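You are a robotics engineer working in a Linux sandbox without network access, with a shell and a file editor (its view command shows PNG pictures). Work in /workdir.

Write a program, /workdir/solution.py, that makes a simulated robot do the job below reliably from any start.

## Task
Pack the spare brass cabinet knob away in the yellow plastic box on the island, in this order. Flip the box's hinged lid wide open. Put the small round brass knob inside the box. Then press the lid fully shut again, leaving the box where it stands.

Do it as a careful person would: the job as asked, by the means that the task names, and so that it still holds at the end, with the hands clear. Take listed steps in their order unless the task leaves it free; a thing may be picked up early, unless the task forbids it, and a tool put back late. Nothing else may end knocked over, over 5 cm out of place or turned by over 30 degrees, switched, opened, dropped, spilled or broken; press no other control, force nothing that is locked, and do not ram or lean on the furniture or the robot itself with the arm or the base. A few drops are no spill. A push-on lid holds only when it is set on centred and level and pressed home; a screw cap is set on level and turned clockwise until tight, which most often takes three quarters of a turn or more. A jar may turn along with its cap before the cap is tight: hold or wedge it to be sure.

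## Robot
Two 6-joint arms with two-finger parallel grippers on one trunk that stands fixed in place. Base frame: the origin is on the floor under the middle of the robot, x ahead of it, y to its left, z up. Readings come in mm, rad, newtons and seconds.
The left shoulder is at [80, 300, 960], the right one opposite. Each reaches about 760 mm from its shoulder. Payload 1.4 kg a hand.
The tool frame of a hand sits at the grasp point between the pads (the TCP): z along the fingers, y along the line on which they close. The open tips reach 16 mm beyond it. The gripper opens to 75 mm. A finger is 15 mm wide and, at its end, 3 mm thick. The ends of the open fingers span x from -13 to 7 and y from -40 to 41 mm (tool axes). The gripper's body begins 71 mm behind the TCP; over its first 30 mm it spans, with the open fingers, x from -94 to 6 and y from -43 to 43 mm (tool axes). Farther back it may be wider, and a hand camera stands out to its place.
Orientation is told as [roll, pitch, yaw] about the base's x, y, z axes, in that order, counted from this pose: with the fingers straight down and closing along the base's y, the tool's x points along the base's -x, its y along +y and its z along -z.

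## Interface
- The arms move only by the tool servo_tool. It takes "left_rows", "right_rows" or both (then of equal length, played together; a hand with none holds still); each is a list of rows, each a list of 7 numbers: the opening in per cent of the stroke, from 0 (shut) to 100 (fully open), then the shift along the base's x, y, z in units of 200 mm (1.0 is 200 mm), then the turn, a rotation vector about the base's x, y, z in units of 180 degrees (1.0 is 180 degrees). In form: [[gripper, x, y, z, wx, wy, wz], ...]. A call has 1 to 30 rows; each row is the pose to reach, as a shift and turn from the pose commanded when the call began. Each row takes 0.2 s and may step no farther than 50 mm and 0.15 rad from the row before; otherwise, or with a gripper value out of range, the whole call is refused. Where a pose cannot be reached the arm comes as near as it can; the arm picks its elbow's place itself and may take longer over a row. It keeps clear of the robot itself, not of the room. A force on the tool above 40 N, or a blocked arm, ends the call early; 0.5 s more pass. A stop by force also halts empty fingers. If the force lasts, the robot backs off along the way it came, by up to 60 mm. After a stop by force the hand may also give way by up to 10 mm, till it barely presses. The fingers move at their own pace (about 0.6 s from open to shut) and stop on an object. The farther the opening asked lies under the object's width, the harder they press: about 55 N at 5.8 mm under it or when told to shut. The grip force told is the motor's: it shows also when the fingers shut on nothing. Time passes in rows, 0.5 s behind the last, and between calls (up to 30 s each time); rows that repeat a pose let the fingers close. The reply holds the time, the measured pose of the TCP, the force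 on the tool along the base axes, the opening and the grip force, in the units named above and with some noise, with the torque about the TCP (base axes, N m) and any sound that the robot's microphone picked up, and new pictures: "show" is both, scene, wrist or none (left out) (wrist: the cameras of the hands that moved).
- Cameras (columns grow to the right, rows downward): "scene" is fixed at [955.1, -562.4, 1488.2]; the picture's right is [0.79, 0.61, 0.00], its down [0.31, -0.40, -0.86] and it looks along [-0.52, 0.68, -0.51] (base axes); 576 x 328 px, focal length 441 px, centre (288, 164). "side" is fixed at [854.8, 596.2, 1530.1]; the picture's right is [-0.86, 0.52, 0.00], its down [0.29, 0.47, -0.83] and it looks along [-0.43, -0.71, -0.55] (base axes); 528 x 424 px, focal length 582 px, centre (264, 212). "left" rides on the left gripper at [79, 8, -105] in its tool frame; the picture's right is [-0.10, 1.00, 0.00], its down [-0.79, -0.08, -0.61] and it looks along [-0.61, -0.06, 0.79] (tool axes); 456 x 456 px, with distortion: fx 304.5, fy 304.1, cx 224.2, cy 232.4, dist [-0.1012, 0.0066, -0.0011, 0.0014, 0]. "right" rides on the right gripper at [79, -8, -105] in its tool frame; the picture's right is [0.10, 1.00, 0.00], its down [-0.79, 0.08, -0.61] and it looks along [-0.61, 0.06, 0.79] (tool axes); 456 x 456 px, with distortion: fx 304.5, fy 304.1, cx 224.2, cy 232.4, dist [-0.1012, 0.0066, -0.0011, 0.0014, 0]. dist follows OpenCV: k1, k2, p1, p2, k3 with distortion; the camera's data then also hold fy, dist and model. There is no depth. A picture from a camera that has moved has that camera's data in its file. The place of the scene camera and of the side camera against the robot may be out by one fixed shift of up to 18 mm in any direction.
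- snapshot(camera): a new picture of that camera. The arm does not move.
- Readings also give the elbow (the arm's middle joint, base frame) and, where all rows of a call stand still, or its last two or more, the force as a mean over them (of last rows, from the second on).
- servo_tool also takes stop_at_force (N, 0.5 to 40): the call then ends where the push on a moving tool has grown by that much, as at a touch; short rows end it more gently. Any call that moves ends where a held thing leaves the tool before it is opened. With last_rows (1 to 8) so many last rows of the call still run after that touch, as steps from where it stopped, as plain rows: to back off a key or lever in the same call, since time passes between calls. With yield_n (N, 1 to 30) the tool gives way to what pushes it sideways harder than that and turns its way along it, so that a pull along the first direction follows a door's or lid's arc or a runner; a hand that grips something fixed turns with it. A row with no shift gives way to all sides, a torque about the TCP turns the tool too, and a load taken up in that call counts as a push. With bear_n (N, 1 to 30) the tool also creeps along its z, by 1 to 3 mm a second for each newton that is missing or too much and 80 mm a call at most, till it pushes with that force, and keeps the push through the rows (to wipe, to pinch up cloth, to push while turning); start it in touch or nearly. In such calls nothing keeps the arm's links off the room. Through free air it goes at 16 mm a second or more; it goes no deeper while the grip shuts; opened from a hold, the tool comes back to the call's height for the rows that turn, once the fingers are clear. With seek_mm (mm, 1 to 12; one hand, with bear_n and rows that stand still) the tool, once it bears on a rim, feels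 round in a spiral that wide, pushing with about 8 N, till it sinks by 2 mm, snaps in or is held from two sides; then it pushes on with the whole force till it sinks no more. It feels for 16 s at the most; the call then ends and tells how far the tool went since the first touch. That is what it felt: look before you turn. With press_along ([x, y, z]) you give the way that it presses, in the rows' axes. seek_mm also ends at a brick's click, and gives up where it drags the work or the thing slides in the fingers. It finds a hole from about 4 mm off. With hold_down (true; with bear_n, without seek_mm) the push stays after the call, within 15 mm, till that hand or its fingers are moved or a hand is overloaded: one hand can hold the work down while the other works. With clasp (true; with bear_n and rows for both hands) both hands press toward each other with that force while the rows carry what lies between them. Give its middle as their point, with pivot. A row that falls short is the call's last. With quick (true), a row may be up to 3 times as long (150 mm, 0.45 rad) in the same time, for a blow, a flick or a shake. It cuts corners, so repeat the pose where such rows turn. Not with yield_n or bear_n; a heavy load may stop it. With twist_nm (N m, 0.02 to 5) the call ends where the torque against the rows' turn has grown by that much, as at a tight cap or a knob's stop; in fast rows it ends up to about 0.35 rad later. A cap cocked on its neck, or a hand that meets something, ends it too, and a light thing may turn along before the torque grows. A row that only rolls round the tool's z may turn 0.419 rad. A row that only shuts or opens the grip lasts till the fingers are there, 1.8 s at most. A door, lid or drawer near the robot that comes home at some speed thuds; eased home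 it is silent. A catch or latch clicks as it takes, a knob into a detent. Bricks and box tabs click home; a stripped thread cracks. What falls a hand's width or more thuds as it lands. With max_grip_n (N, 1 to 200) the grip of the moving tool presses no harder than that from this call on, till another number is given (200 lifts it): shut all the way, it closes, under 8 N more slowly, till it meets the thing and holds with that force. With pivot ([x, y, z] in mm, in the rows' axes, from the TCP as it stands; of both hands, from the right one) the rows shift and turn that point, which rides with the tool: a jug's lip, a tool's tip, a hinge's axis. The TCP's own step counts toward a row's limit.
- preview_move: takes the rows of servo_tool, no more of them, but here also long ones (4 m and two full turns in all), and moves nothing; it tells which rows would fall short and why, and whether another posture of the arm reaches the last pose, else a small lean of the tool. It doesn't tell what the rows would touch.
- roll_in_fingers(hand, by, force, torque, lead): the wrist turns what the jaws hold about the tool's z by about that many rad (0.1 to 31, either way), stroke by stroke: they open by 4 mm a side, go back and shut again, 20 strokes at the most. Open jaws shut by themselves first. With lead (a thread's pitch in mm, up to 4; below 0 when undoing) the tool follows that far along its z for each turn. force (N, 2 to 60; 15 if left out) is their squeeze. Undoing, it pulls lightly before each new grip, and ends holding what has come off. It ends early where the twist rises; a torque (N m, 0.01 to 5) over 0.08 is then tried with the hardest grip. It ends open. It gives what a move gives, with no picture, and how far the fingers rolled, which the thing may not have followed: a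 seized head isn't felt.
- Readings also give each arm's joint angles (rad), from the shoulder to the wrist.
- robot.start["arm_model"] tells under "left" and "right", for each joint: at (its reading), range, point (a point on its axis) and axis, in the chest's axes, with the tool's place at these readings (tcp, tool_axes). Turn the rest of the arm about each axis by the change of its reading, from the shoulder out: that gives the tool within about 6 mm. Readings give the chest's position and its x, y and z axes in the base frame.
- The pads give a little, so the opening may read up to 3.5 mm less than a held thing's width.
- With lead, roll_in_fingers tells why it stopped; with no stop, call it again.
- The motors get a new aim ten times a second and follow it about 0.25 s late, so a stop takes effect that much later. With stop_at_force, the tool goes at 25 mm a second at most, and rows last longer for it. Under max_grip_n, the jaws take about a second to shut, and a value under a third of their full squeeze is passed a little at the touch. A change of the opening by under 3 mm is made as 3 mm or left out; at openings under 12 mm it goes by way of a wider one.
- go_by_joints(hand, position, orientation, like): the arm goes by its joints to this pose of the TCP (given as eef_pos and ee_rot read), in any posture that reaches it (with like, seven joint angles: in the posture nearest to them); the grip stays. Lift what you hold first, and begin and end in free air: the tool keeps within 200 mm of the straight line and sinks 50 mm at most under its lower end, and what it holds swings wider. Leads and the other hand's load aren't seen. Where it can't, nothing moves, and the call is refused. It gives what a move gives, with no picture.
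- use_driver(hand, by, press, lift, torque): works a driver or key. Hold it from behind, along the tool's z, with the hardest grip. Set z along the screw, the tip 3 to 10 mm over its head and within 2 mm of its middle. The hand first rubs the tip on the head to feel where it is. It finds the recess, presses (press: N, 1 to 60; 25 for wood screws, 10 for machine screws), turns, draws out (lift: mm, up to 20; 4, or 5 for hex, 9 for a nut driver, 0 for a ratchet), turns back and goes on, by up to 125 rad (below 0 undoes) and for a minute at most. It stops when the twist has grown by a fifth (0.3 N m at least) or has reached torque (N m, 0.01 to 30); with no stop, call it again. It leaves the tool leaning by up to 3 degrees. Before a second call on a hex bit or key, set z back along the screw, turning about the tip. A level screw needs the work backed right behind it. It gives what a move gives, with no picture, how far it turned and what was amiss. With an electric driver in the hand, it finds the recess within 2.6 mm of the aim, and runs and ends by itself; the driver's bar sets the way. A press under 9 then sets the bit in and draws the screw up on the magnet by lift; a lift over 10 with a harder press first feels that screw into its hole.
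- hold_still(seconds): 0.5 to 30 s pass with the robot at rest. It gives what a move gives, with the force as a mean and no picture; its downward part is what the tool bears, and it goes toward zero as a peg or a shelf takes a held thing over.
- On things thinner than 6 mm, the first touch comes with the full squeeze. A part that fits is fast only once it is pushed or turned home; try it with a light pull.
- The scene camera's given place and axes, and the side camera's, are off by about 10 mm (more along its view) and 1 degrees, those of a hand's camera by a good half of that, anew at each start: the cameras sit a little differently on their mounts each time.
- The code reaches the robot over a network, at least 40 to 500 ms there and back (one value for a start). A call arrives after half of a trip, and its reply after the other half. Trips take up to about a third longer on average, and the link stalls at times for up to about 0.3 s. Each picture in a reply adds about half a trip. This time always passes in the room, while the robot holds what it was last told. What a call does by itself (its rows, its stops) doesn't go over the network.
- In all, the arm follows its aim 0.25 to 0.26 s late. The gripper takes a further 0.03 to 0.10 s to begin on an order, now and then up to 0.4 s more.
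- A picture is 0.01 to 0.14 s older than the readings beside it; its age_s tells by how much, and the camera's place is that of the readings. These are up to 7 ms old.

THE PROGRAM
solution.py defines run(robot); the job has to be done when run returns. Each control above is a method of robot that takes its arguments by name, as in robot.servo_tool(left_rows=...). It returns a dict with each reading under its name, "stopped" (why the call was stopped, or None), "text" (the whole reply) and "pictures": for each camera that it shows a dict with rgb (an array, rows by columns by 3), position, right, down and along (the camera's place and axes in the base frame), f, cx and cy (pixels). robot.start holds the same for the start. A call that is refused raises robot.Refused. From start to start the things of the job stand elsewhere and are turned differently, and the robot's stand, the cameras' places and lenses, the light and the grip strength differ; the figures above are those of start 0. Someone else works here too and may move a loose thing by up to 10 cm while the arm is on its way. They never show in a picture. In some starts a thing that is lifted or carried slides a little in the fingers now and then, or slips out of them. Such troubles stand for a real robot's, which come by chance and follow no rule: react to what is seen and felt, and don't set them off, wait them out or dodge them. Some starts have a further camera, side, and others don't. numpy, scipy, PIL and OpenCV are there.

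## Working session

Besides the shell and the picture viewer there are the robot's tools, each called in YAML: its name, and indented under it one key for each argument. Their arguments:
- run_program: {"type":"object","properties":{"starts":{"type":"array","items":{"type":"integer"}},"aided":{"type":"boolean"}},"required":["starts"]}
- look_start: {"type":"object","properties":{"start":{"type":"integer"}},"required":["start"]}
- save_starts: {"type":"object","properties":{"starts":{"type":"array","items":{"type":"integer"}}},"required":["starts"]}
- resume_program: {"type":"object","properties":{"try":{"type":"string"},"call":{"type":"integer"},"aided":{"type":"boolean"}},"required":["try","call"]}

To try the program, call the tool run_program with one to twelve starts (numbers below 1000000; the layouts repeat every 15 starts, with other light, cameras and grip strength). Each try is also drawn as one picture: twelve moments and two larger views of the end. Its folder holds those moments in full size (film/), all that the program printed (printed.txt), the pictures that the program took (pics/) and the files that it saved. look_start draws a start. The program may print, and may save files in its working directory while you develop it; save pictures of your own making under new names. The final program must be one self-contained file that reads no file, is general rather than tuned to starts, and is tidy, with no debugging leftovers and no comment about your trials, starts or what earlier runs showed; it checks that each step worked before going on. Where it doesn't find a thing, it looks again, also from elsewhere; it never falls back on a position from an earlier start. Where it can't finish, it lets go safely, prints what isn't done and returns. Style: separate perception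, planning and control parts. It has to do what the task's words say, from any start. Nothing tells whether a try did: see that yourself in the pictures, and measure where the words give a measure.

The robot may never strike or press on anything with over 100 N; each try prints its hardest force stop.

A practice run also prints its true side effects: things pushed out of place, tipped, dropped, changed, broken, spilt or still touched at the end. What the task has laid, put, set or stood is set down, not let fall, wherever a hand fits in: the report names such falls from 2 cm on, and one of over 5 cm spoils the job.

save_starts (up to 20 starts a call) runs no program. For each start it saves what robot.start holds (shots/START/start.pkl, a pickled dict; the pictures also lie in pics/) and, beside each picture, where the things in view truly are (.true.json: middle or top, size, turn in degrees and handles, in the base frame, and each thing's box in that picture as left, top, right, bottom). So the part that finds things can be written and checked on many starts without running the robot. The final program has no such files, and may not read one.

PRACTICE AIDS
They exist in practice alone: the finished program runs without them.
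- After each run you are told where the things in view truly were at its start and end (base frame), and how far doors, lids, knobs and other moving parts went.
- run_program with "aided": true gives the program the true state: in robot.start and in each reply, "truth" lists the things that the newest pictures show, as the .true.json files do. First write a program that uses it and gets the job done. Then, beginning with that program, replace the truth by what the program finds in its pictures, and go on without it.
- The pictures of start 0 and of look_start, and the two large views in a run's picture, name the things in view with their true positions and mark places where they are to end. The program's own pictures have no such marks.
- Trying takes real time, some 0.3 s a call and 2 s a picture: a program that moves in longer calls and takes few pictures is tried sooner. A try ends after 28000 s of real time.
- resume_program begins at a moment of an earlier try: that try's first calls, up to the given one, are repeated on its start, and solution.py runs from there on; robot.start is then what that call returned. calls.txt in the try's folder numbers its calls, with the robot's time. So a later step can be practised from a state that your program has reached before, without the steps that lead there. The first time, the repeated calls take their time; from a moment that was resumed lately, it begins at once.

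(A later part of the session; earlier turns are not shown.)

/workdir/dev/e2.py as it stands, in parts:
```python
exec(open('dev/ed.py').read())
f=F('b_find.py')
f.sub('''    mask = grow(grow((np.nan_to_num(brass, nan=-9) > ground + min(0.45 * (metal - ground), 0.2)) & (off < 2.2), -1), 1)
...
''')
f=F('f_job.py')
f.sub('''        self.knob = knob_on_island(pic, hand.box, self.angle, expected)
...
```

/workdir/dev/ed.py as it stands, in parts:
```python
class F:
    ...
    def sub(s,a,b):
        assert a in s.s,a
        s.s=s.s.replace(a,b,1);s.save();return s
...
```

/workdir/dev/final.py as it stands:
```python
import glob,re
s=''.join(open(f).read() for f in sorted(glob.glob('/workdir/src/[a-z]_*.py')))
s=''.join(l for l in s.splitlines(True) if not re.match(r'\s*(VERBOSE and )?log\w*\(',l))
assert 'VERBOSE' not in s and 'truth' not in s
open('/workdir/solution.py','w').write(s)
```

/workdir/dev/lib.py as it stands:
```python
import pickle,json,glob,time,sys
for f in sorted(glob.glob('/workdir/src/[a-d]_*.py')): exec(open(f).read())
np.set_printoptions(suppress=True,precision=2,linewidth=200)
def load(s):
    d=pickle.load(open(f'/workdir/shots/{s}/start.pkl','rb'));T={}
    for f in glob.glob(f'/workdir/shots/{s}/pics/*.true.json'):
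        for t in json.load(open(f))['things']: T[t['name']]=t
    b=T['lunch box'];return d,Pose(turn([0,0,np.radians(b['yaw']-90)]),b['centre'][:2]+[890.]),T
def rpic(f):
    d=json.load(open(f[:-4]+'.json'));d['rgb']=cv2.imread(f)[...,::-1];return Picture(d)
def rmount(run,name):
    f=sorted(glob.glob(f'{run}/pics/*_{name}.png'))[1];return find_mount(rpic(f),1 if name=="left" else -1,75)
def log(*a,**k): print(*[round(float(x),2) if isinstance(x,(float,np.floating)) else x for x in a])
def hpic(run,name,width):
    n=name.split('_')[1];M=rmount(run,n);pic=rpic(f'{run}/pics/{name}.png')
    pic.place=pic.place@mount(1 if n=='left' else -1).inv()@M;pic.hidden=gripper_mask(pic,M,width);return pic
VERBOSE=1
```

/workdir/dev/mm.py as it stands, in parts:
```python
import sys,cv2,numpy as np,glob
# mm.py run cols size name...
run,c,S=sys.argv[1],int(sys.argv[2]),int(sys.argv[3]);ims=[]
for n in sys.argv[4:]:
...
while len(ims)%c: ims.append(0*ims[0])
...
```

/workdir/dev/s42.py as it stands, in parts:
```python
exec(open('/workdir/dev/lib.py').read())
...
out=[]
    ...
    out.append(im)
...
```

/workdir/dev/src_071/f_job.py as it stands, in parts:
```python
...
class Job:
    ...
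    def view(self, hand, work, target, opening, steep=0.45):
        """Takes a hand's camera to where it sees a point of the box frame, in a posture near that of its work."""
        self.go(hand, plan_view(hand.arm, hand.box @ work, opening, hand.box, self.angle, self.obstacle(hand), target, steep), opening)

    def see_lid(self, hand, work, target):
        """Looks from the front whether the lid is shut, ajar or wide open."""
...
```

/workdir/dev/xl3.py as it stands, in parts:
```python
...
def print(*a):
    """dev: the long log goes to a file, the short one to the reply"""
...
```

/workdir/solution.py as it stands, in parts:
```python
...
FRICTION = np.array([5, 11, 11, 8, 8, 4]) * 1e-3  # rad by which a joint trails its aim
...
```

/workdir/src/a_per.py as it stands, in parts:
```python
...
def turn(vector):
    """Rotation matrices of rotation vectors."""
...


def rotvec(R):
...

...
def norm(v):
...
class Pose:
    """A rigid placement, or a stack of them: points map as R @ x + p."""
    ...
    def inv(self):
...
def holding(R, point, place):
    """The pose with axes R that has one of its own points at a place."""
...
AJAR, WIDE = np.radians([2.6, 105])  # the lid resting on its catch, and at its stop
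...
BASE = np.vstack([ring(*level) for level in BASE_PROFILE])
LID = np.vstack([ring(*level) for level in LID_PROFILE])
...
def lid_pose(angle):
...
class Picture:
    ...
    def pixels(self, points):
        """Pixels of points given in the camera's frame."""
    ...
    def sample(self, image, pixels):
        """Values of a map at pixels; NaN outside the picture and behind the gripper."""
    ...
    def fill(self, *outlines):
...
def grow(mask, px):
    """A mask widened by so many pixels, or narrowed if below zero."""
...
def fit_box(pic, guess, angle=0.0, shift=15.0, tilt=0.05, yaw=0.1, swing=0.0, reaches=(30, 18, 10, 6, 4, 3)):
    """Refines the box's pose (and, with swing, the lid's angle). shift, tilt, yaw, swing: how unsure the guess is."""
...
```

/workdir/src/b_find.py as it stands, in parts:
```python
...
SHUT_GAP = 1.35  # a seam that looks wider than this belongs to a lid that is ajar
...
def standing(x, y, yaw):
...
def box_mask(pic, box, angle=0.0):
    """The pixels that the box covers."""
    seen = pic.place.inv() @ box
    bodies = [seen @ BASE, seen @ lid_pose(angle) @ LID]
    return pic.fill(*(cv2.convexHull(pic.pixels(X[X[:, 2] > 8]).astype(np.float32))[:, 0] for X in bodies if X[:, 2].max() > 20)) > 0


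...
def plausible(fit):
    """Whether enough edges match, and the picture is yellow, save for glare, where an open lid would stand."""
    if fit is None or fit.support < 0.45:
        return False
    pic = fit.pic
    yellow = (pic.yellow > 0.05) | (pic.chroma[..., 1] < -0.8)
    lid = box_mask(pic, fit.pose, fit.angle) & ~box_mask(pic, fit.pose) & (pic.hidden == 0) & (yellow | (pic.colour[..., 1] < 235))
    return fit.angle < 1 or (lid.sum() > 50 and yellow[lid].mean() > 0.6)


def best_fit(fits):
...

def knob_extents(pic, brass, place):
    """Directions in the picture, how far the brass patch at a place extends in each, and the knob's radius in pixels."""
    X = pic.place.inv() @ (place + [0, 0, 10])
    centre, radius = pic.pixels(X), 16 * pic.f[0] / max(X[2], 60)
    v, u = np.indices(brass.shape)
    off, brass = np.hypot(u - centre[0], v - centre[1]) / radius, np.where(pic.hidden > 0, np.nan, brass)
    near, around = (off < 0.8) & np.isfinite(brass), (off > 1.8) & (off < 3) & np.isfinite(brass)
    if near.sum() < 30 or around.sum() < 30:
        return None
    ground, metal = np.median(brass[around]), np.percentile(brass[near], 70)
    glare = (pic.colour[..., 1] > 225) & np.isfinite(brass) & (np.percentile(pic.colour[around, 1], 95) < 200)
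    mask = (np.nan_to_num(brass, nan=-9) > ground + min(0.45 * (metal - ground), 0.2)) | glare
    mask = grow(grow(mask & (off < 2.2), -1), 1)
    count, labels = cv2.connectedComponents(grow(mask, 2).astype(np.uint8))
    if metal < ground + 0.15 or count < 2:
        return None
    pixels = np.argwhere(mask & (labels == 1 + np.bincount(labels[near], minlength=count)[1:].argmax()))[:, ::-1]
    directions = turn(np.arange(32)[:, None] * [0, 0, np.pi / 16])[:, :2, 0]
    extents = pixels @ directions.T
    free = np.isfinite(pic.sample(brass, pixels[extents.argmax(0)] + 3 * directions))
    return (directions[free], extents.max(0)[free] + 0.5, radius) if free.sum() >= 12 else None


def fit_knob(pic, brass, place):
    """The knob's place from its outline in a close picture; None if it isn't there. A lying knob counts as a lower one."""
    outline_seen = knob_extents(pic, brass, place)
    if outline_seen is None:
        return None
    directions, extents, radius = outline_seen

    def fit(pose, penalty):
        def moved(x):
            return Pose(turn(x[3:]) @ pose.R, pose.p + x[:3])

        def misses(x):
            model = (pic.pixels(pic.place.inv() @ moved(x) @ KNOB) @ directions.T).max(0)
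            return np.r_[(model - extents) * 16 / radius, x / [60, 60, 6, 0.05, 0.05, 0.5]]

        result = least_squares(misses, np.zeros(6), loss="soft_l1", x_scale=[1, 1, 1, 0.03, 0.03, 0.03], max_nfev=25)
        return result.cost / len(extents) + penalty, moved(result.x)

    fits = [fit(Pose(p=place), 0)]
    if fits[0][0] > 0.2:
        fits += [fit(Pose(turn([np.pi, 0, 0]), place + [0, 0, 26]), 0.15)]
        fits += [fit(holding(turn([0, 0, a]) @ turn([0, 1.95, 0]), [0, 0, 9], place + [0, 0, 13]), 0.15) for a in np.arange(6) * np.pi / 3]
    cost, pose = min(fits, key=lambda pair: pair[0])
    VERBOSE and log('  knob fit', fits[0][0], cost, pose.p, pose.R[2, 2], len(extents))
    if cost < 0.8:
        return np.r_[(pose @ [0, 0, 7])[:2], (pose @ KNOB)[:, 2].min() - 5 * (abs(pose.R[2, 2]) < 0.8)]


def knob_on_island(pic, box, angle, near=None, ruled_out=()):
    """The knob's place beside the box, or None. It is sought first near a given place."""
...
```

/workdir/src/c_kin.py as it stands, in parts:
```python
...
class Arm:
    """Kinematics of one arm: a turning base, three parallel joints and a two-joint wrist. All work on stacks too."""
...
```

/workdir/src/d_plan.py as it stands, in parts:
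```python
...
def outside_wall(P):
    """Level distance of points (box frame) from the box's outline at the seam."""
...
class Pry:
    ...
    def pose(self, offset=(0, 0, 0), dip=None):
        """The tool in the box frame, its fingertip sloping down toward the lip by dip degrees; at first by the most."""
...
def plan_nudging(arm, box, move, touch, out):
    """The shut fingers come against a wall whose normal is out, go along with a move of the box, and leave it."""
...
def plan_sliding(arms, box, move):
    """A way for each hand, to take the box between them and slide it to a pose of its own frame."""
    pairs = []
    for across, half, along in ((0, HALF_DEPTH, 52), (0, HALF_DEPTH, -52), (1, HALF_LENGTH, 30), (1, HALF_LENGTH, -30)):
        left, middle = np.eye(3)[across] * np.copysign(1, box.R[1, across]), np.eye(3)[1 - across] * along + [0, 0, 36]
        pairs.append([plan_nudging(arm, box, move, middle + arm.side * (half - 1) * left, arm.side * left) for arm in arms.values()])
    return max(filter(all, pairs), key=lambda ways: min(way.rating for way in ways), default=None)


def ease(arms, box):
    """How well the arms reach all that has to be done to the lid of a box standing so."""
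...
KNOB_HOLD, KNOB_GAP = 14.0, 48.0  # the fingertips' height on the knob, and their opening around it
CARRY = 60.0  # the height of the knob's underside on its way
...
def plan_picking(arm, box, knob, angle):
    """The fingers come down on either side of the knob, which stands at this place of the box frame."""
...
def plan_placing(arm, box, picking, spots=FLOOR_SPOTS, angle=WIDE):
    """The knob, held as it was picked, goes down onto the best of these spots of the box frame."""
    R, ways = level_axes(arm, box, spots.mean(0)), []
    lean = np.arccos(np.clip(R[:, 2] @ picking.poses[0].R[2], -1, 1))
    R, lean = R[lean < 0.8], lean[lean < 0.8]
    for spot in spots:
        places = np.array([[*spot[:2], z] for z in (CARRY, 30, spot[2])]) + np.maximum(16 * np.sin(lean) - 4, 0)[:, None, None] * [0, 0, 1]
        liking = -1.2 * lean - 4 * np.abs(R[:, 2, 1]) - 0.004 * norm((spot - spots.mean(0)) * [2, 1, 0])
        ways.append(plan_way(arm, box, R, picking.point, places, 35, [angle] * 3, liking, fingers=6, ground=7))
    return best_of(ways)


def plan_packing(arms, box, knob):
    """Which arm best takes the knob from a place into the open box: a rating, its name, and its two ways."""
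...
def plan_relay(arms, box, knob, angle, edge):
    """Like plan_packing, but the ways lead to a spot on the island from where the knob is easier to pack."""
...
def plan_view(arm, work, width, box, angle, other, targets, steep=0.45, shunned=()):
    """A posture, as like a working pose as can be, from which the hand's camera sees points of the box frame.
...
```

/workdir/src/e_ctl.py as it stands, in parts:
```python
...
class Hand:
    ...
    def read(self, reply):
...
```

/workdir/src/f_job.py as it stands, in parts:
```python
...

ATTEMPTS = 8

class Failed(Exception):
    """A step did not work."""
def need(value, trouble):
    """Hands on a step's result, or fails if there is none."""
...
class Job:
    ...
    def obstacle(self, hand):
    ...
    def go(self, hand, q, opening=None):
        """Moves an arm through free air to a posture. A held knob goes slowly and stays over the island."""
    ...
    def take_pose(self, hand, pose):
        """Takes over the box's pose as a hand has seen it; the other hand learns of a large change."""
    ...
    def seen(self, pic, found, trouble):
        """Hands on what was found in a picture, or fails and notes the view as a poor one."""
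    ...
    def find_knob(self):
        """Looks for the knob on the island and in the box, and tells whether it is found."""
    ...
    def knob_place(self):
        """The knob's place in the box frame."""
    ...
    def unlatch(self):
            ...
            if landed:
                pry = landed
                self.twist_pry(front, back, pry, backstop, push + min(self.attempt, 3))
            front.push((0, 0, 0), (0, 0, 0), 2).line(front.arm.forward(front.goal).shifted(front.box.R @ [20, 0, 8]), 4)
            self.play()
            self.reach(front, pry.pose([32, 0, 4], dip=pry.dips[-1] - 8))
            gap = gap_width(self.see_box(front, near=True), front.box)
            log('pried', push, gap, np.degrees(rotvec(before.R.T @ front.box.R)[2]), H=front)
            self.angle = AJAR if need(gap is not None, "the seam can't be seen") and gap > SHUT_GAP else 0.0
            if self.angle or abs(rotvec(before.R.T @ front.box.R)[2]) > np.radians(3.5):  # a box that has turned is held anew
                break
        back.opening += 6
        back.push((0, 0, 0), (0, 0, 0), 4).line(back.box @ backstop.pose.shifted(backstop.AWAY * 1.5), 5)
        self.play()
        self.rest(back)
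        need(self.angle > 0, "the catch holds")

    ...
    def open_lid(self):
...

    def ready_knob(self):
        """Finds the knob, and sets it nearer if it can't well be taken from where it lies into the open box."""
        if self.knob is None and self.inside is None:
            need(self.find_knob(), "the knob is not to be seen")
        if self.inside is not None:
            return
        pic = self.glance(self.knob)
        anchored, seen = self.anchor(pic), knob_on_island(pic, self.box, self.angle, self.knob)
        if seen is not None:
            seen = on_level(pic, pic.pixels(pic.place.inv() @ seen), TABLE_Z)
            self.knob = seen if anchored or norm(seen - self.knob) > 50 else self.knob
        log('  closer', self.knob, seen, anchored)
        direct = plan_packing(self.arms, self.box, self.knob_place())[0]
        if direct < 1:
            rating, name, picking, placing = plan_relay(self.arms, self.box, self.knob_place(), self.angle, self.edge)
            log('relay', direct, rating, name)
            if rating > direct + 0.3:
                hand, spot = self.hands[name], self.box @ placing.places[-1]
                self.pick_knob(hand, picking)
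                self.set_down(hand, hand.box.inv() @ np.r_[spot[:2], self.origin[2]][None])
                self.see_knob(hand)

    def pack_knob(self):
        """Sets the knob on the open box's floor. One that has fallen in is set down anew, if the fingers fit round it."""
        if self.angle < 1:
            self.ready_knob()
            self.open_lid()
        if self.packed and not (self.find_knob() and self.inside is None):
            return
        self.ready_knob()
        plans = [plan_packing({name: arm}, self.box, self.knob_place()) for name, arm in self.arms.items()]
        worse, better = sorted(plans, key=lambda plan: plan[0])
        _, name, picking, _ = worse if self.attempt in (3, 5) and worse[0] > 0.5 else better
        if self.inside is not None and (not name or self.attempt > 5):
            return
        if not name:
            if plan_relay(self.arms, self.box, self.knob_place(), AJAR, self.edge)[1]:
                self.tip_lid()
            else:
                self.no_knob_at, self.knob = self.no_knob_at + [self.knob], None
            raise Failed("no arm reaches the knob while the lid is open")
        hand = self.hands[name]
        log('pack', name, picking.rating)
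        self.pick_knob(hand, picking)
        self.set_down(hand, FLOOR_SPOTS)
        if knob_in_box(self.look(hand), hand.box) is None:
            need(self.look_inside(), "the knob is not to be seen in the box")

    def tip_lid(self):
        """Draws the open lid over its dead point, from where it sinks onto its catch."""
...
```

```bash
cd /workdir; python3 dev/final.py; awk 'length>130{print FILENAME":"FNR": "length": "$0}' solution.py; python3 -m pyflakes solution.py 2>&1 | head
```

```text
solution.py:270: 145:             keep = pic.sample(grow(masks[1 - k], 3 + (angle > 1) * 7 * pic.f[0] / norm(seen.p)).astype(float), pic.pixels(seen @ place @ P)) == 0
solution.py:396: 133:     return pic.fill(*(cv2.convexHull(pic.pixels(X[X[:, 2] > 8]).astype(np.float32))[:, 0] for X in bodies if X[:, 2].max() > 20)) > 0
solution.py:417: 131:     lid = box_mask(pic, fit.pose, fit.angle) & ~box_mask(pic, fit.pose) & (pic.hidden == 0) & (yellow | (pic.colour[..., 1] < 235))
solution.py:439: 135:             fit = fit_box(pic, standing(*guesses[0]), angle, **(dict(tilt=0.015, reaches=(10, 6, 4, 3, 3)) if far else dict(shift=30)))
solution.py:569: 139:         fits += [fit(holding(turn([0, 0, a]) @ turn([0, 1.95, 0]), [0, 0, 9], place + [0, 0, 13]), 0.15) for a in np.arange(6) * np.pi / 3]
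solution.py:1008: 133:         pairs.append([plan_nudging(arm, box, move, middle + arm.side * (half - 1) * left, arm.side * left) for arm in arms.values()])
solution.py:1026: 136:         if free and plan_sliding(arms, box, box.inv() @ goal) and plan_sliding(arms, goal, goal.inv() @ box) and ease(arms, goal) > 0.5:
solution.py:1040: 132:     foot = np.array([0, 0, 16]) + middle * ((24.5 - KNOB_HOLD + ((lowest - [0, 0, 16]) * along).sum(1)) / (along @ middle))[:, None]
solution.py:1064: 139:         places = np.array([[*spot[:2], z] for z in (CARRY, 30, spot[2])]) + np.maximum(16 * np.sin(lean) - 4, 0)[:, None, None] * [0, 0, 1]
solution.py:1274: 132:             lead = np.where((np.abs(miss) > 0.0015) & (held * np.sign(miss) < 0.7 * FRICTION), 0.9 * FRICTION * np.sign(miss), held)
solution.py:1499: 133:         q = plan_view(hand.arm, hand.box @ work, opening, hand.box, self.angle, self.obstacle(hand), targets, steep, self.poor_views)
solution.py:1553: 133:         beside = outside_wall(hand.box.inv() @ expected) < 80 and best_fit([fit_box(pic, hand.box, self.angle, tilt=0.02, yaw=0.04)])
solution.py:1578: 131:         pairs = list(zip(self.hands.values(), need(plan_sliding(self.arms, self.box, move), "the arms don't reach round the box")))
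python3.13: No module named pyflakes
```

```bash
cd /workdir; cat > dev/e3.py <<'E'
exec(open('dev/ed.py').read())
f=F('a_per.py')
f.sub('''            keep = pic.sample(grow(masks[1 - k], 3 + (angle > 1) * 7 * pic.f[0] / norm(seen.p)).astype(float), pic.pixels(seen @ place @ P)) == 0
''','''            other_part = grow(masks[1 - k], 3 + (angle > 1) * 7 * pic.f[0] / norm(seen.p))
            keep = pic.sample(other_part.astype(float), pic.pixels(seen @ place @ P)) == 0
''')
f=F('b_find.py')
f.sub('''    bodies = [seen @ BASE, seen @ lid_pose(angle) @ LID]
    return pic.fill(*(cv2.convexHull(pic.pixels(X[X[:, 2] > 8]).astype(np.float32))[:, 0] for X in bodies if X[:, 2].max() > 20)) > 0
''','''    bodies = [X[X[:, 2] > 8] for X in (seen @ BASE, seen @ lid_pose(angle) @ LID) if X[:, 2].max() > 20]
    return pic.fill(*(cv2.convexHull(pic.pixels(X).astype(np.float32))[:, 0] for X in bodies)) > 0
''')
f.sub('''    yellow = (pic.yellow > 0.05) | (pic.chroma[..., 1] < -0.8)
    lid = box_mask(pic, fit.pose, fit.angle) & ~box_mask(pic, fit.pose) & (pic.hidden == 0) & (yellow | (pic.colour[..., 1] < 235))
''','''    yellow, glare = (pic.yellow > 0.05) | (pic.chroma[..., 1] < -0.8), pic.colour[..., 1] >= 235
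    lid = box_mask(pic, fit.pose, fit.angle) & ~box_mask(pic, fit.pose) & (pic.hidden == 0) & (yellow | ~glare)
''')
f.sub('''            fit = fit_box(pic, standing(*guesses[0]), angle, **(dict(tilt=0.015, reaches=(10, 6, 4, 3, 3)) if far else dict(shift=30)))
''','''            options = dict(tilt=0.015, reaches=(10, 6, 4, 3, 3)) if far else dict(shift=30)
            fit = fit_box(pic, standing(*guesses[0]), angle, **options)
''')
f.sub('''        fits += [fit(Pose(turn([np.pi, 0, 0]), place + [0, 0, 26]), 0.15)]
        fits += [fit(holding(turn([0, 0, a]) @ turn([0, 1.95, 0]), [0, 0, 9], place + [0, 0, 13]), 0.15) for a in np.arange(6) * np.pi / 3]
''','''        upside_down = Pose(turn([np.pi, 0, 0]), place + [0, 0, 26])
        lying = [holding(turn([0, 0, a]) @ turn([0, 1.95, 0]), [0, 0, 9], place + [0, 0, 13]) for a in np.arange(6) * np.pi / 3]
        fits += [fit(pose, 0.15) for pose in [upside_down] + lying]
''')
f=F('d_plan.py')
f.sub('''        left, middle = np.eye(3)[across] * np.copysign(1, box.R[1, across]), np.eye(3)[1 - across] * along + [0, 0, 36]
        pairs.append([plan_nudging(arm, box, move, middle + arm.side * (half - 1) * left, arm.side * left) for arm in arms.values()])
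''','''        left, middle = np.eye(3)[across] * np.copysign(1, box.R[1, across]), np.eye(3)[1 - across] * along + [0, 0, 36]
        pairs.append([plan_nudging(arm, box, move, middle + arm.side * (half - 1) * left, arm.side * left)
                      for arm in arms.values()])
''')
f.sub('''        if free and plan_sliding(arms, box, box.inv() @ goal) and plan_sliding(arms, goal, goal.inv() @ box) and ease(arms, goal) > 0.5:
''','''        if free and all(plan_sliding(arms, a, a.inv() @ b) for a, b in ((box, goal), (goal, box))) and ease(arms, goal) > 0.5:
''')
f.sub('''    foot = np.array([0, 0, 16]) + middle * ((24.5 - KNOB_HOLD + ((lowest - [0, 0, 16]) * along).sum(1)) / (along @ middle))[:, None]
    return foot - 24.5 * R[:, 2]
''','''    depth = (24.5 - KNOB_HOLD + ((lowest - [0, 0, 16]) * along).sum(1)) / (along @ middle)
    return np.array([0, 0, 16]) + middle * depth[:, None] - 24.5 * R[:, 2]
''')
f.sub('''    for spot in spots:
        places = np.array([[*spot[:2], z] for z in (CARRY, 30, spot[2])]) + np.maximum(16 * np.sin(lean) - 4, 0)[:, None, None] * [0, 0, 1]
''','''    rise = np.maximum(16 * np.sin(lean) - 4, 0)[:, None, None] * [0, 0, 1]
    for spot in spots:
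        places = np.array([[*spot[:2], z] for z in (CARRY, 30, spot[2])]) + rise
''')
f=F('e_ctl.py')
f.sub('''            lead = np.where((np.abs(miss) > 0.0015) & (held * np.sign(miss) < 0.7 * FRICTION), 0.9 * FRICTION * np.sign(miss), held)
''','''            sticking = (np.abs(miss) > 0.0015) & (held * np.sign(miss) < 0.7 * FRICTION)
            lead = np.where(sticking, 0.9 * FRICTION * np.sign(miss), held)
''')
f=F('f_job.py')
f.sub('''        q = plan_view(hand.arm, hand.box @ work, opening, hand.box, self.angle, self.obstacle(hand), targets, steep, self.poor_views)
        self.go(hand, q, opening)
''','''        self.go(hand, plan_view(hand.arm, hand.box @ work, opening, hand.box, self.angle, self.obstacle(hand),
                                targets, steep, self.poor_views), opening)
''')
f.sub('''        beside = outside_wall(hand.box.inv() @ expected) < 80 and best_fit([fit_box(pic, hand.box, self.angle, tilt=0.02, yaw=0.04)])
        self.knob = knob_on_island(pic, beside.pose if beside else hand.box, self.angle, expected)
''','''        beside_box = outside_wall(hand.box.inv() @ expected) < 80
        fit = beside_box and best_fit([fit_box(pic, hand.box, self.angle, tilt=0.02, yaw=0.04)])
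        self.knob = knob_on_island(pic, fit.pose if fit else hand.box, self.angle, expected)
''')
f.sub('''        pairs = list(zip(self.hands.values(), need(plan_sliding(self.arms, self.box, move), "the arms don't reach round the box")))
''','''        ways = need(plan_sliding(self.arms, self.box, move), "the arms don't reach round the box")
        pairs = list(zip(self.hands.values(), ways))
''')
f.sub('''            self.angle = AJAR if need(gap is not None, "the seam can't be seen") and gap > SHUT_GAP else 0.0
''','''            need(gap is not None, "the seam can't be seen")
            self.angle = AJAR if gap > SHUT_GAP else 0.0
''')
E
python3 dev/e3.py; python3 dev/final.py; awk 'length>128{print FILENAME":"FNR": "length}' solution.py; python3 -c "import solution"; cp -r src dev/src_075
```

```text
solution.py:891: 130
solution.py:1129: 129
solution.py:1212: 129
solution.py:1382: 130
```

run_program:
  starts: [105,106,107,108,109,110,111,112]

```text
start 105: the program ran to its end; ended at 325 s after 147 calls; force stops 0; side effects: none; picture: runs/075_start105/film.png
truly, at the start (base frame, mm): lunch box lid middle [599.0, 82.0, 957.0], turned to -0.0 degrees (shut 0.0, open 105.0); brass cabinet knob middle [683.0, -89.0, 903.0], turned 7.0 degrees; lunch box middle [601.0, 80.0, 911.0], turned -143.0 degrees; shelf edge with loose banding middle [810.0, 350.0, 899.0], turned 90.0 degrees; undrilled drawer front middle [840.0, -320.0, 899.0], turned 88.0 degrees
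truly, at the end (base frame, mm): lunch box lid middle [601.0, 79.0, 957.0], turned to -0.0 degrees (shut 0.0, open 105.0); brass cabinet knob middle [580.0, 60.0, 907.0], turned 72.0 degrees; lunch box middle [602.0, 77.0, 912.0], turned -142.0 degrees
truly, parts that move: lunch box lid turns from 0 (shut) to 105 (open) degrees: -0 at the start, -0 to 105 on the way, -0 at the end
Done: the knob is in the box and the lid is latched.

start 106: the program ran to its end; ended at 239 s after 99 calls; force stops 0; side effects: none; picture: runs/075_start106/film.png
truly, at the start (base frame, mm): lunch box lid middle [487.0, 127.0, 957.0], turned to -0.0 degrees (shut 0.0, open 105.0); brass cabinet knob middle [563.0, -275.0, 903.0], turned 121.0 degrees; lunch box middle [489.0, 128.0, 911.0], turned -68.0 degrees; shelf edge with loose banding middle [710.0, 350.0, 899.0], turned 90.0 degrees; undrilled drawer front middle [740.0, -320.0, 899.0], turned 88.0 degrees
truly, at the end (base frame, mm): lunch box lid middle [486.0, 128.0, 957.0], turned to -0.0 degrees (shut 0.0, open 105.0); brass cabinet knob middle [477.0, 177.0, 907.0], turned 152.0 degrees; lunch box middle [489.0, 129.0, 912.0], turned -70.0 degrees; shelf edge with loose banding middle [710.0, 350.0, 899.0], turned 90.0 degrees; undrilled drawer front middle [740.0, -320.0, 899.0], turned 88.0 degrees
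truly, parts that move: lunch box lid turns from 0 (shut) to 105 (open) degrees: -0 at the start, -0 to 105 on the way, -0 at the end
Done: the knob is in the box and the lid is latched.

start 107: the program ran to its end; ended at 238 s after 105 calls; force stops 0; side effects: none; picture: runs/075_start107/film.png
truly, at the start (base frame, mm): lunch box lid middle [510.0, 93.0, 957.0], turned to -0.0 degrees (shut 0.0, open 105.0); brass cabinet knob middle [580.0, -242.0, 903.0], turned 169.0 degrees; lunch box middle [510.0, 90.0, 911.0], turned -178.0 degrees; shelf edge with loose banding middle [710.0, 250.0, 899.0], turned 90.0 degrees
truly, at the end (base frame, mm): lunch box lid middle [511.0, 84.0, 957.0], turned to -0.0 degrees (shut 0.0, open 105.0); brass cabinet knob middle [509.0, 82.0, 907.0], turned -162.0 degrees; lunch box middle [511.0, 82.0, 912.0], turned -180.0 degrees; shelf edge with loose banding middle [710.0, 250.0, 899.0], turned 90.0 degrees; undrilled drawer front middle [740.0, -420.0, 899.0], turned 88.0 degrees
truly, parts that move: lunch box lid turns from 0 (shut) to 105 (open) degrees: -0 at the start, -0 to 105 on the way, -0 at the end
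Done: the knob is in the box and the lid is latched.

start 108: the program ran to its end; ended at 217 s after 107 calls; force stops 0; side effects: none; picture: runs/075_start108/film.png
truly, at the start (base frame, mm): lunch box lid middle [493.0, 148.0, 957.0], turned to -0.0 degrees (shut 0.0, open 105.0); brass cabinet knob middle [545.0, -100.0, 903.0], turned 18.0 degrees; lunch box middle [493.0, 145.0, 911.0], turned 173.0 degrees; shelf edge with loose banding middle [710.0, 350.0, 899.0], turned 90.0 degrees; undrilled drawer front middle [740.0, -320.0, 899.0], turned 88.0 degrees
truly, at the end (base frame, mm): lunch box lid middle [489.0, 144.0, 957.0], turned to -0.0 degrees (shut 0.0, open 105.0); brass cabinet knob middle [460.0, 147.0, 907.0], turned 16.0 degrees; lunch box middle [488.0, 141.0, 912.0], turned 169.0 degrees; shelf edge with loose banding middle [710.0, 350.0, 899.0], turned 90.0 degrees; undrilled drawer front middle [740.0, -320.0, 899.0], turned 88.0 degrees
truly, parts that move: lunch box lid turns from 0 (shut) to 105 (open) degrees: -0 at the start, -0 to 105 on the way, -0 at the end
Done: the knob is in the box and the lid is latched.

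start 109: the program ran to its end; ended at 410 s after 190 calls; force stops 0; side effects: none; picture: runs/075_start109/film.png
truly, at the start (base frame, mm): lunch box lid middle [440.0, -27.0, 957.0], turned to -0.0 degrees (shut 0.0, open 105.0); brass cabinet knob middle [570.0, -206.0, 903.0], turned 2.0 degrees; lunch box middle [440.0, -30.0, 911.0], turned 170.0 degrees; shelf edge with loose banding middle [710.0, 350.0, 899.0], turned 90.0 degrees; undrilled drawer front middle [740.0, -320.0, 899.0], turned 88.0 degrees
truly, at the end (base frame, mm): lunch box lid middle [407.0, -146.0, 1000.0], turned to 105.0 degrees (shut 0.0, open 105.0); brass cabinet knob middle [522.0, -224.0, 903.0], turned -3.0 degrees; lunch box middle [438.0, -38.0, 912.0], turned 164.0 degrees; shelf edge with loose banding middle [710.0, 350.0, 899.0], turned 90.0 degrees; undrilled drawer front middle [740.0, -320.0, 899.0], turned 88.0 degrees
truly, parts that move: lunch box lid turns from 0 (shut) to 105 (open) degrees: -0 at the start, -0 to 105 on the way, 105 at the end; right pull hole mark slides from 0 (shut) to 18 (open) mm: 0 at the start, 0 to 0 on the way, 0 at the end
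pack_knob: the arm doesn't reach the knob
pack_knob: the arm doesn't reach the knob
pack_knob: the arm doesn't reach the knob
pack_knob: the arm doesn't reach the knob
pack_knob: the arm doesn't reach the knob
pack_knob: the arm doesn't reach the knob
pack_knob: the arm doesn't reach the knob
pack_knob: the arm doesn't reach the knob
Not done: putting the knob in, shutting the lid, leaving the box in its place

start 110: the program ran to its end; ended at 253 s after 115 calls; force stops 0; side effects: none; picture: runs/075_start110/film.png
truly, at the start (base frame, mm): lunch box lid middle [535.0, 6.0, 957.0], turned to -0.0 degrees (shut 0.0, open 105.0); brass cabinet knob middle [534.0, -195.0, 903.0], turned -131.0 degrees; lunch box middle [536.0, 8.0, 911.0], turned -32.0 degrees
truly, at the end (base frame, mm): lunch box lid middle [527.0, 2.0, 957.0], turned to -0.0 degrees (shut 0.0, open 105.0); brass cabinet knob middle [528.0, 4.0, 907.0], turned -128.0 degrees; lunch box middle [529.0, 4.0, 912.0], turned -35.0 degrees; shelf edge with loose banding middle [760.0, 350.0, 899.0], turned 90.0 degrees
truly, parts that move: lunch box lid turns from 0 (shut) to 105 (open) degrees: -0 at the start, -0 to 105 on the way, -0 at the end
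Done: the knob is in the box and the lid is latched.

start 111: the program ran to its end; ended at 254 s after 110 calls; force stops 1, the hardest at 40 N; side effects: none; picture: runs/075_start111/film.png
truly, at the start (base frame, mm): lunch box lid middle [514.0, 68.0, 957.0], turned to -0.0 degrees (shut 0.0, open 105.0); brass cabinet knob middle [486.0, -128.0, 903.0], turned 54.0 degrees; lunch box middle [515.0, 65.0, 911.0], turned -163.0 degrees; shelf edge with loose banding middle [710.0, 300.0, 899.0], turned 90.0 degrees; undrilled drawer front middle [740.0, -370.0, 899.0], turned 88.0 degrees
truly, at the end (base frame, mm): lunch box lid middle [514.0, 65.0, 957.0], turned to -0.0 degrees (shut 0.0, open 105.0); brass cabinet knob middle [510.0, 59.0, 907.0], turned -13.0 degrees; lunch box middle [515.0, 63.0, 912.0], turned -163.0 degrees; shelf edge with loose banding middle [710.0, 300.0, 899.0], turned 90.0 degrees; undrilled drawer front middle [740.0, -370.0, 899.0], turned 88.0 degrees
truly, parts that move: lunch box lid turns from 0 (shut) to 105 (open) degrees: -0 at the start, -0 to 105 on the way, -0 at the end
shut_lid: stopped in row 8 (left hand): the force on the tool passed its limit at 40 N (the readings are from after the stop); the commanded pose is now the measured one
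Done: the knob is in the box and the lid is latched.

start 112: the program ran to its end; ended at 333 s after 154 calls; force stops 0; side effects: none; picture: runs/075_start112/film.png
truly, at the start (base frame, mm): lunch box lid middle [620.0, 90.0, 957.0], turned to -0.0 degrees (shut 0.0, open 105.0); brass cabinet knob middle [512.0, -326.0, 903.0], turned -98.0 degrees; lunch box middle [622.0, 88.0, 911.0], turned -129.0 degrees; shelf edge with loose banding middle [810.0, 250.0, 899.0], turned 90.0 degrees
truly, at the end (base frame, mm): lunch box lid middle [619.0, 90.0, 957.0], turned to -0.0 degrees (shut 0.0, open 105.0); brass cabinet knob middle [619.0, 91.0, 907.0], turned -61.0 degrees; lunch box middle [622.0, 88.0, 912.0], turned -129.0 degrees
truly, parts that move: lunch box lid turns from 0 (shut) to 105 (open) degrees: -0 at the start, -0 to 105 on the way, -0 at the end
ready_knob: the knob has moved
Done: the knob is in the box and the lid is latched.
```

View /workdir/runs/075_start109/film.png

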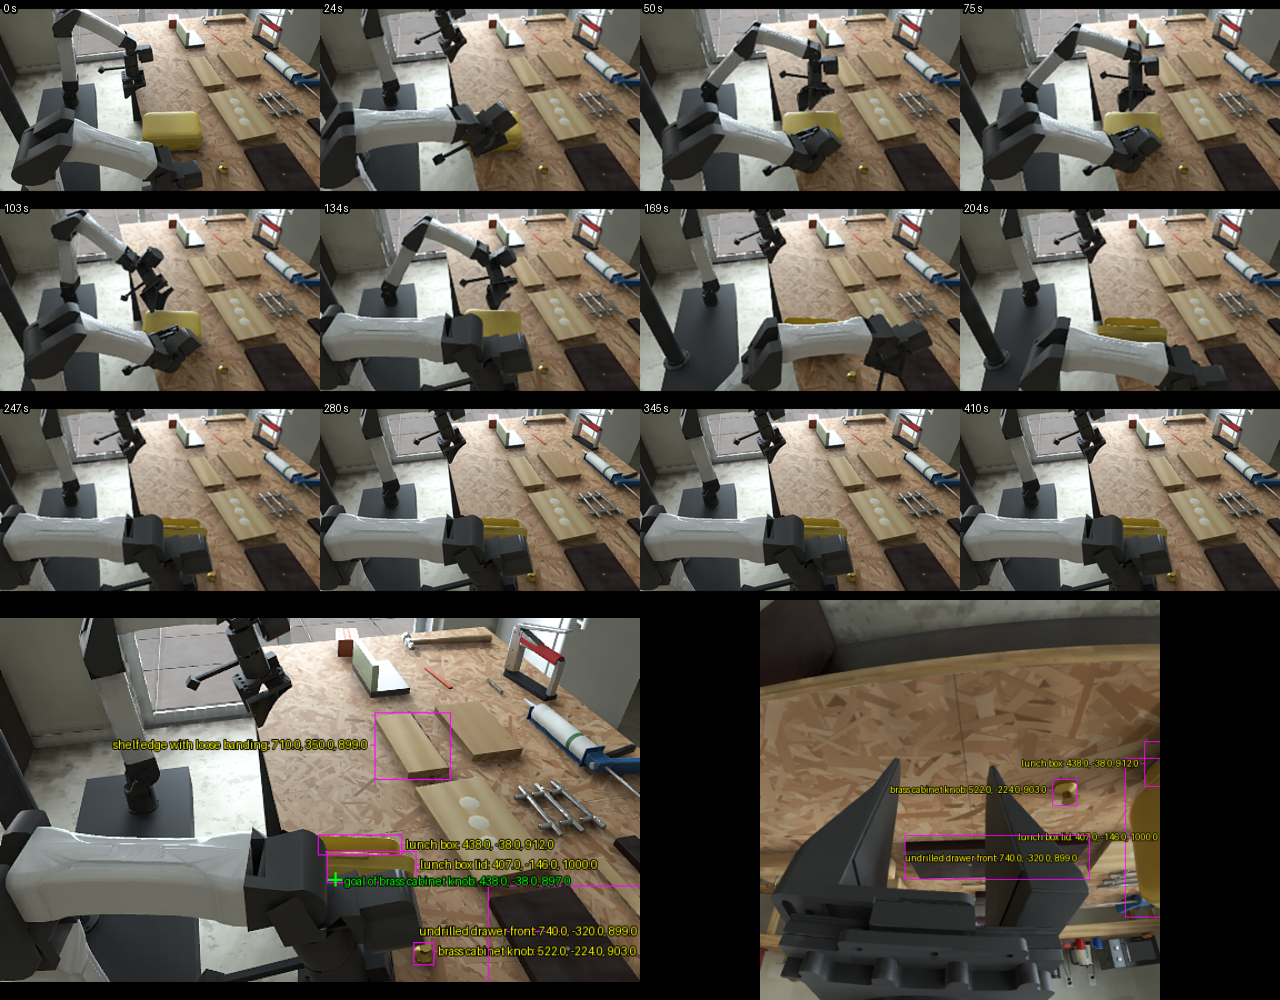

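```bash
cd /workdir; ls runs/075_start109/pics | grep png | tr '\n' ' '; sed -n 1,200p runs/075_start109/calls.txt | cut -c1-90 | sed -n 55,110p
```

```text
000_left.png 000_right.png 000_scene.png 000_side.png 002_left.png 003_right.png 004_scene.png 005_side.png 007_right.png 010_scene.png 012_right.png 015_right.png 025_left.png 028_left.png 034_left.png 041_left.png 048_left.png 054_left.png 062_left.png 069_left.png 076_left.png 082_left.png 087_left.png 093_left.png 100_left.png 104_right.png 106_right.png 109_right.png 111_right.png 115_scene.png 116_side.png 118_right.png 121_right.png 123_right.png 126_right.png 128_right.png 132_scene.png 133_side.png 135_right.png 137_right.png 140_right.png 142_right.png 144_right.png 148_scene.png 149_side.png 151_right.png 153_right.png 156_right.png 158_right.png 160_right.png 164_scene.png 165_side.png 167_right.png 169_right.png 172_right.png 174_right.png 176_right.png 179_scene.png 180_side.png 182_right.png 184_right.png 187_right.png 189_right.png 191_right.png 194_scene.png 195_side.png 197_right.png 199_right.png 201_right.png 204_right.png 206_right.png 209_scene.png 210_side.png 212_right.png 214_right.png 216_right.png 219_right.png 221_right.png 55 86.8 s servo_tool
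56 88.5 s servo_tool
57 88.8 s snapshot
58 90.7 s servo_tool
59 92.1 s servo_tool
60 93.5 s servo_tool
61 94.9 s servo_tool
62 96.6 s servo_tool
63 96.9 s snapshot
64 103.2 s servo_tool
65 105.6 s servo_tool
66 109.5 s servo_tool
67 109.7 s snapshot
68 113.2 s servo_tool
69 116.7 s servo_tool
70 119.4 s servo_tool
71 119.6 s snapshot
72 123.4 s servo_tool
73 124.8 s servo_tool
74 126.2 s servo_tool
75 127.5 s servo_tool
76 128.0 s snapshot
77 133.9 s servo_tool
78 139.7 s servo_tool
79 143.3 s servo_tool
80 145.7 s servo_tool
81 145.9 s snapshot
82 150.5 s servo_tool
83 152.6 s servo_tool
84 152.9 s snapshot
85 160.3 s servo_tool
86 160.6 s snapshot
87 168.7 s servo_tool
88 169.0 s snapshot
89 173.7 s servo_tool
90 173.9 s snapshot
91 176.8 s servo_tool
92 181.9 s servo_tool
93 182.2 s snapshot
94 184.2 s snapshot
95 189.1 s servo_tool
96 189.4 s snapshot
97 192.4 s servo_tool
98 192.7 s snapshot
99 199.8 s servo_tool
100 200.0 s snapshot
101 204.1 s servo_tool
102 204.3 s snapshot
103 206.7 s servo_tool
104 206.9 s snapshot
105 209.8 s servo_tool
106 215.1 s servo_tool
107 215.3 s snapshot
108 216.7 s snapshot
109 221.6 s servo_tool
110 221.8 s snapshot
```

```bash
cd /workdir; cat > dev/s43.py <<'E'
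exec(open('/workdir/dev/lib.py').read())
d,b0,T=load(4)
arms={n:Arm(d,n) for n in ('left','right')}
b=standing(438,-38,np.radians(164-90))
for y in range(-180,-281,-12):
    row=[]
    for x in range(470,591,12):
        k=b.inv()@np.array([x,y,890.])
        w=plan_picking(arms['right'],b,k,WIDE)
        row.append('  -- ' if w is None else '%5.2f'%w.rating)
    print(y,*row)
print('    ',*['%5d'%x for x in range(470,591,12)])
k=b.inv()@np.array([522,-224,890.]);print(k)
w=plan_picking(arms['right'],b,k,WIDE);print(w and (b.R@w.poses[0].R,w.rating))
print(plan_packing(arms,b,k)[:2],plan_relay(arms,b,k,WIDE,350)[:2],plan_relay(arms,b,k,AJAR,350)[:2])
E
python3 dev/s43.py
```

```text
-180   --    --    --    --    --    --    --   2.08  2.66  2.92  2.92
-192   --   1.82  1.38   --    --    --    --   2.30  2.78  2.92  2.98
-204  2.45  2.32  2.18  2.05  1.63  1.23  2.20  2.66  2.95  2.97  3.02
-216  2.79  2.67  2.58  2.48  2.35  2.21  2.48  2.89  3.04  3.04  3.02
-228  2.88  2.88  2.84  2.80  2.67  2.60  2.84  3.07  3.05  3.05  3.02
-240  2.95  2.95  2.92  2.88  2.88  2.96  3.10  3.08  3.07  3.05  3.02
-252  3.10  3.04  3.06  3.09  3.14  3.12  3.12  3.10  3.07  3.05  3.02
-264  3.17  3.16  3.16  3.16  3.14  3.12  3.12  3.10  3.07  3.05  3.02
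-276  3.17  3.16  3.16  3.16  3.14  3.14  3.12  3.10  3.07  3.05  3.04
       470   482   494   506   518   530   542   554   566   578   590
[-155.64 -132.01    0.  ]
(array([[-0.17, -0.96,  0.23],
       [-0.58,  0.29,  0.77],
       [-0.8 ,  0.  , -0.6 ]]), np.float64(2.539983183829851))
(np.float64(1.5399831838298512), 'right') (np.float64(2.0257151124561292), 'right') (np.float64(2.028251032882794), 'right')
```

```bash
cd /workdir; python3 dev/mm.py 075_start109 5 400 118_right 121_right 123_right 126_right 128_right; cat > dev/s44.py <<'E'
exec(open('/workdir/dev/lib.py').read())
run='runs/075_start109';b=standing(438,-38,np.radians(164-90));k=np.array([522,-224,890.])
d,b0,T=load(4)
arms={n:Arm(d,n) for n in ('left','right')}
for n,w in (('118_right',75),('121_right',48),('123_right',48),('126_right',48),('128_right',48)):
    pic=hpic(run,n,w);f=fit_box(pic,b,WIDE)
    print(n,pic.place.p,f and (f.pose.p,np.degrees(rotvec(f.pose.R)),f.support,f.count))
    kk=knob_on_island(pic,b if f is None else f.pose,WIDE,k)
    print('   knob',kk)
E
python3 dev/s44.py
```

```text
118_right [ 171.93 -223.38 1167.2 ] (array([435.91, -55.06, 873.91]), array([-0.88,  3.04, 73.62]), np.float64(0.8347107438016529), 101)
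  knob fit 0.04 0.04 [ 507.41 -240.72  886.99] 1.0 32
   knob [ 507.44 -240.64  886.85]
121_right [ 193.12 -274.41 1166.09] (array([431.23, -50.52, 871.23]), array([-0.27,  3.48, 73.57]), np.float64(0.8305084745762712), 98)
  knob fit 0.07 0.07 [ 505.32 -237.19  880.15] 1.0 32
   knob [ 505.27 -237.1   879.99]
123_right [ 308.39 -324.91 1154.7 ] (array([432.64, -46.53, 876.21]), array([ 1.09,  2.48, 73.82]), np.float64(0.7816901408450704), 111)
  knob fit 0.19 0.19 [ 510.7  -237.42  882.72] 1.0 17
   knob [ 510.49 -237.55  882.33]
126_right [ 394.95 -383.45  993.77] (array([432.89, -35.18, 880.55]), array([ 1.44,  2.93, 74.4 ]), np.float64(0.8508771929824561), 97)
  knob fit 0.09 0.09 [ 517.38 -221.58  878.09] 1.0 32
   knob [ 517.46 -221.78  877.75]
128_right [ 483.14 -359.52  966.6 ] (array([433.76, -41.07, 884.99]), array([ 2.98,  2.06, 77.04]), np.float64(0.5596330275229358), 61)
  knob fit 0.33 0.33 [ 525.36 -205.35  865.22] 1.0 32
   knob [ 525.42 -205.1   864.82]
```

View /workdir/dev/m.png

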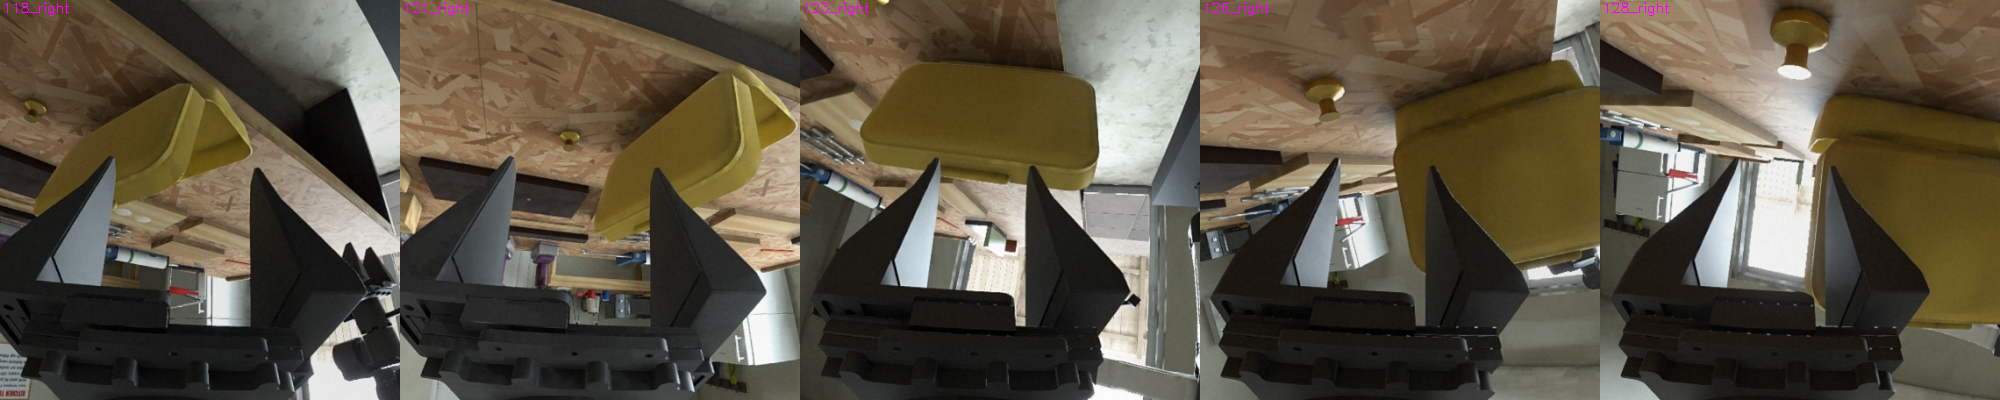

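```bash
cd /workdir; cat > dev/e4.py <<'E'
exec(open('dev/ed.py').read())
f=F('b_find.py')
f.sub('''    glare = (pic.colour[..., 1] > 225) & np.isfinite(brass) & (np.percentile(pic.colour[around, 1], 95) < 200)
    mask = (np.nan_to_num(brass, nan=-9) > ground + min(0.45 * (metal - ground), 0.2)) | glare
    mask = grow(grow(mask & (off < 2.2), -1), 1)
''','''    mask = np.nan_to_num(brass, nan=-9) > ground + min(0.45 * (metal - ground), 0.2)
    mask = grow(grow((mask | (glints(pic, mask & (off < 2.2), radius) & np.isfinite(brass))) & (off < 2.2), -1), 1)
''')
f.sub('''def knob_extents(''','''def glints(pic, metal, radius):
    """White spots on or next to a mask of metal that are smaller than a disc of this radius, and no mere specks."""
    count, labels, stats, _ = cv2.connectedComponentsWithStats((pic.colour[..., 1] > 225).astype(np.uint8))
    share = stats[:, cv2.CC_STAT_AREA] / (np.pi * radius ** 2)
    touching = np.bincount(labels[grow(grow(metal, -1), 3)], minlength=count) > 0
    return grow((touching & (share > 0.03) & (share < 0.6))[labels], 1)


def knob_extents(''')
f=F('f_job.py')
f.sub('ATTEMPTS = 8','ATTEMPTS = 10')
f.sub('''        self.knob = knob_on_island(pic, fit.pose if fit else hand.box, self.angle, expected)
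''','''        if fit and fit.support > 0.72:
            self.take_pose(hand, fit.pose)
        self.knob = knob_on_island(pic, fit.pose if fit else hand.box, self.angle, expected)
''')
f.sub('''    def ready_knob(self):
        """Finds the knob, and sets it nearer if it can't well be taken from where it lies into the open box."""
''','''    def ready_knob(self, awkward=False):
        """Finds the knob, and sets it elsewhere if it is awkward to take it from where it lies into the open box."""
''')
f.sub('''        direct = plan_packing(self.arms, self.box, self.knob_place())[0]
''','''        direct = -np.inf if awkward else plan_packing(self.arms, self.box, self.knob_place())[0]
''')
f.sub('''        if self.angle < 1:
            self.ready_knob()
            self.open_lid()
        if self.packed and not (self.find_knob() and self.inside is None):
            return
''','''        if self.packed and not (self.find_knob() and self.inside is None):
            return
        if self.angle < 1:
            self.ready_knob(awkward=self.attempt > 3)
            self.open_lid()
''')
f.sub('''worse if self.attempt in (3, 5) and worse[0] > 0.5 else better
        if self.inside is not None and (not name or self.attempt > 5):
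            return
        if not name:
            if plan_relay(self.arms, self.box, self.knob_place(), AJAR, self.edge)[1]:
                self.tip_lid()
            else:
                self.no_knob_at, self.knob = self.no_knob_at + [self.knob], None
            raise Failed("no arm reaches the knob while the lid is open")
''','''worse if self.attempt in (3, 7) and worse[0] > 0.5 else better
        if self.inside is not None and (not name or self.attempt > 7):
            return
        if self.inside is None and (not name or self.attempt == 4):
            if plan_relay(self.arms, self.box, self.knob_place(), AJAR, self.edge)[1]:
                self.tip_lid()
            else:
                self.no_knob_at, self.knob = self.no_knob_at + [self.knob], None
            raise Failed("the knob can't be taken while the lid is open")
''')
E
python3 dev/e4.py; python3 dev/s44.py; python3 dev/s42.py
```

```text
118_right [ 171.93 -223.38 1167.2 ] (array([435.91, -55.06, 873.91]), array([-0.88,  3.04, 73.62]), np.float64(0.8347107438016529), 101)
  knob fit 0.04 0.04 [ 507.41 -240.72  886.99] 1.0 32
   knob [ 507.44 -240.64  886.85]
121_right [ 193.12 -274.41 1166.09] (array([431.23, -50.52, 871.23]), array([-0.27,  3.48, 73.57]), np.float64(0.8305084745762712), 98)
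  knob fit 0.07 0.07 [ 505.32 -237.19  880.15] 1.0 32
   knob [ 505.27 -237.1   879.99]
123_right [ 308.39 -324.91 1154.7 ] (array([432.64, -46.53, 876.21]), array([ 1.09,  2.48, 73.82]), np.float64(0.7816901408450704), 111)
  knob fit 0.19 0.19 [ 510.7  -237.42  882.72] 1.0 17
   knob [ 510.49 -237.55  882.33]
126_right [ 394.95 -383.45  993.77] (array([432.89, -35.18, 880.55]), array([ 1.44,  2.93, 74.4 ]), np.float64(0.8508771929824561), 97)
  knob fit 0.09 0.09 [ 517.63 -221.43  877.94] 1.0 32
   knob [ 517.68 -221.61  877.65]
128_right [ 483.14 -359.52  966.6 ] (array([433.76, -41.07, 884.99]), array([ 2.98,  2.06, 77.04]), np.float64(0.5596330275229358), 61)
  knob fit 0.33 0.33 [ 525.36 -205.35  865.22] 1.0 32
   knob [ 525.42 -205.1   864.82]
106_right [184.92 158.83  86.56] [ 0.15 -0.57  5.1 ] 0.8860759493670886
  knob fit 0.09 0.09 [ 485.6  -131.83  890.94] 1.0 32
0.38312358 [ 485.73 -131.8   890.74]
110_right [253.94 254.49 201.69] [-0.   -0.23  5.56] 0.9402985074626866
  knob fit 0.12 0.12 [ 487.7  -130.25  888.46] 1.0 25
0.22805384 [ 487.85 -130.35  888.18]
112_right [246.76 242.37 187.37] [ 0.02 -0.25  5.51] 0.9405940594059405
  knob fit 0.09 0.09 [ 487.07 -126.56  887.39] 1.0 24
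0.22600414 [ 487.31 -126.67  886.98]
115_right [254.03 254.17 246.67] [-0.   -0.03  5.56] 0.7951807228915663
  knob fit 0.1 0.1 [ 489.85 -122.76  882.96] 1.0 21
nan [ 490.11 -122.86  882.52]
```

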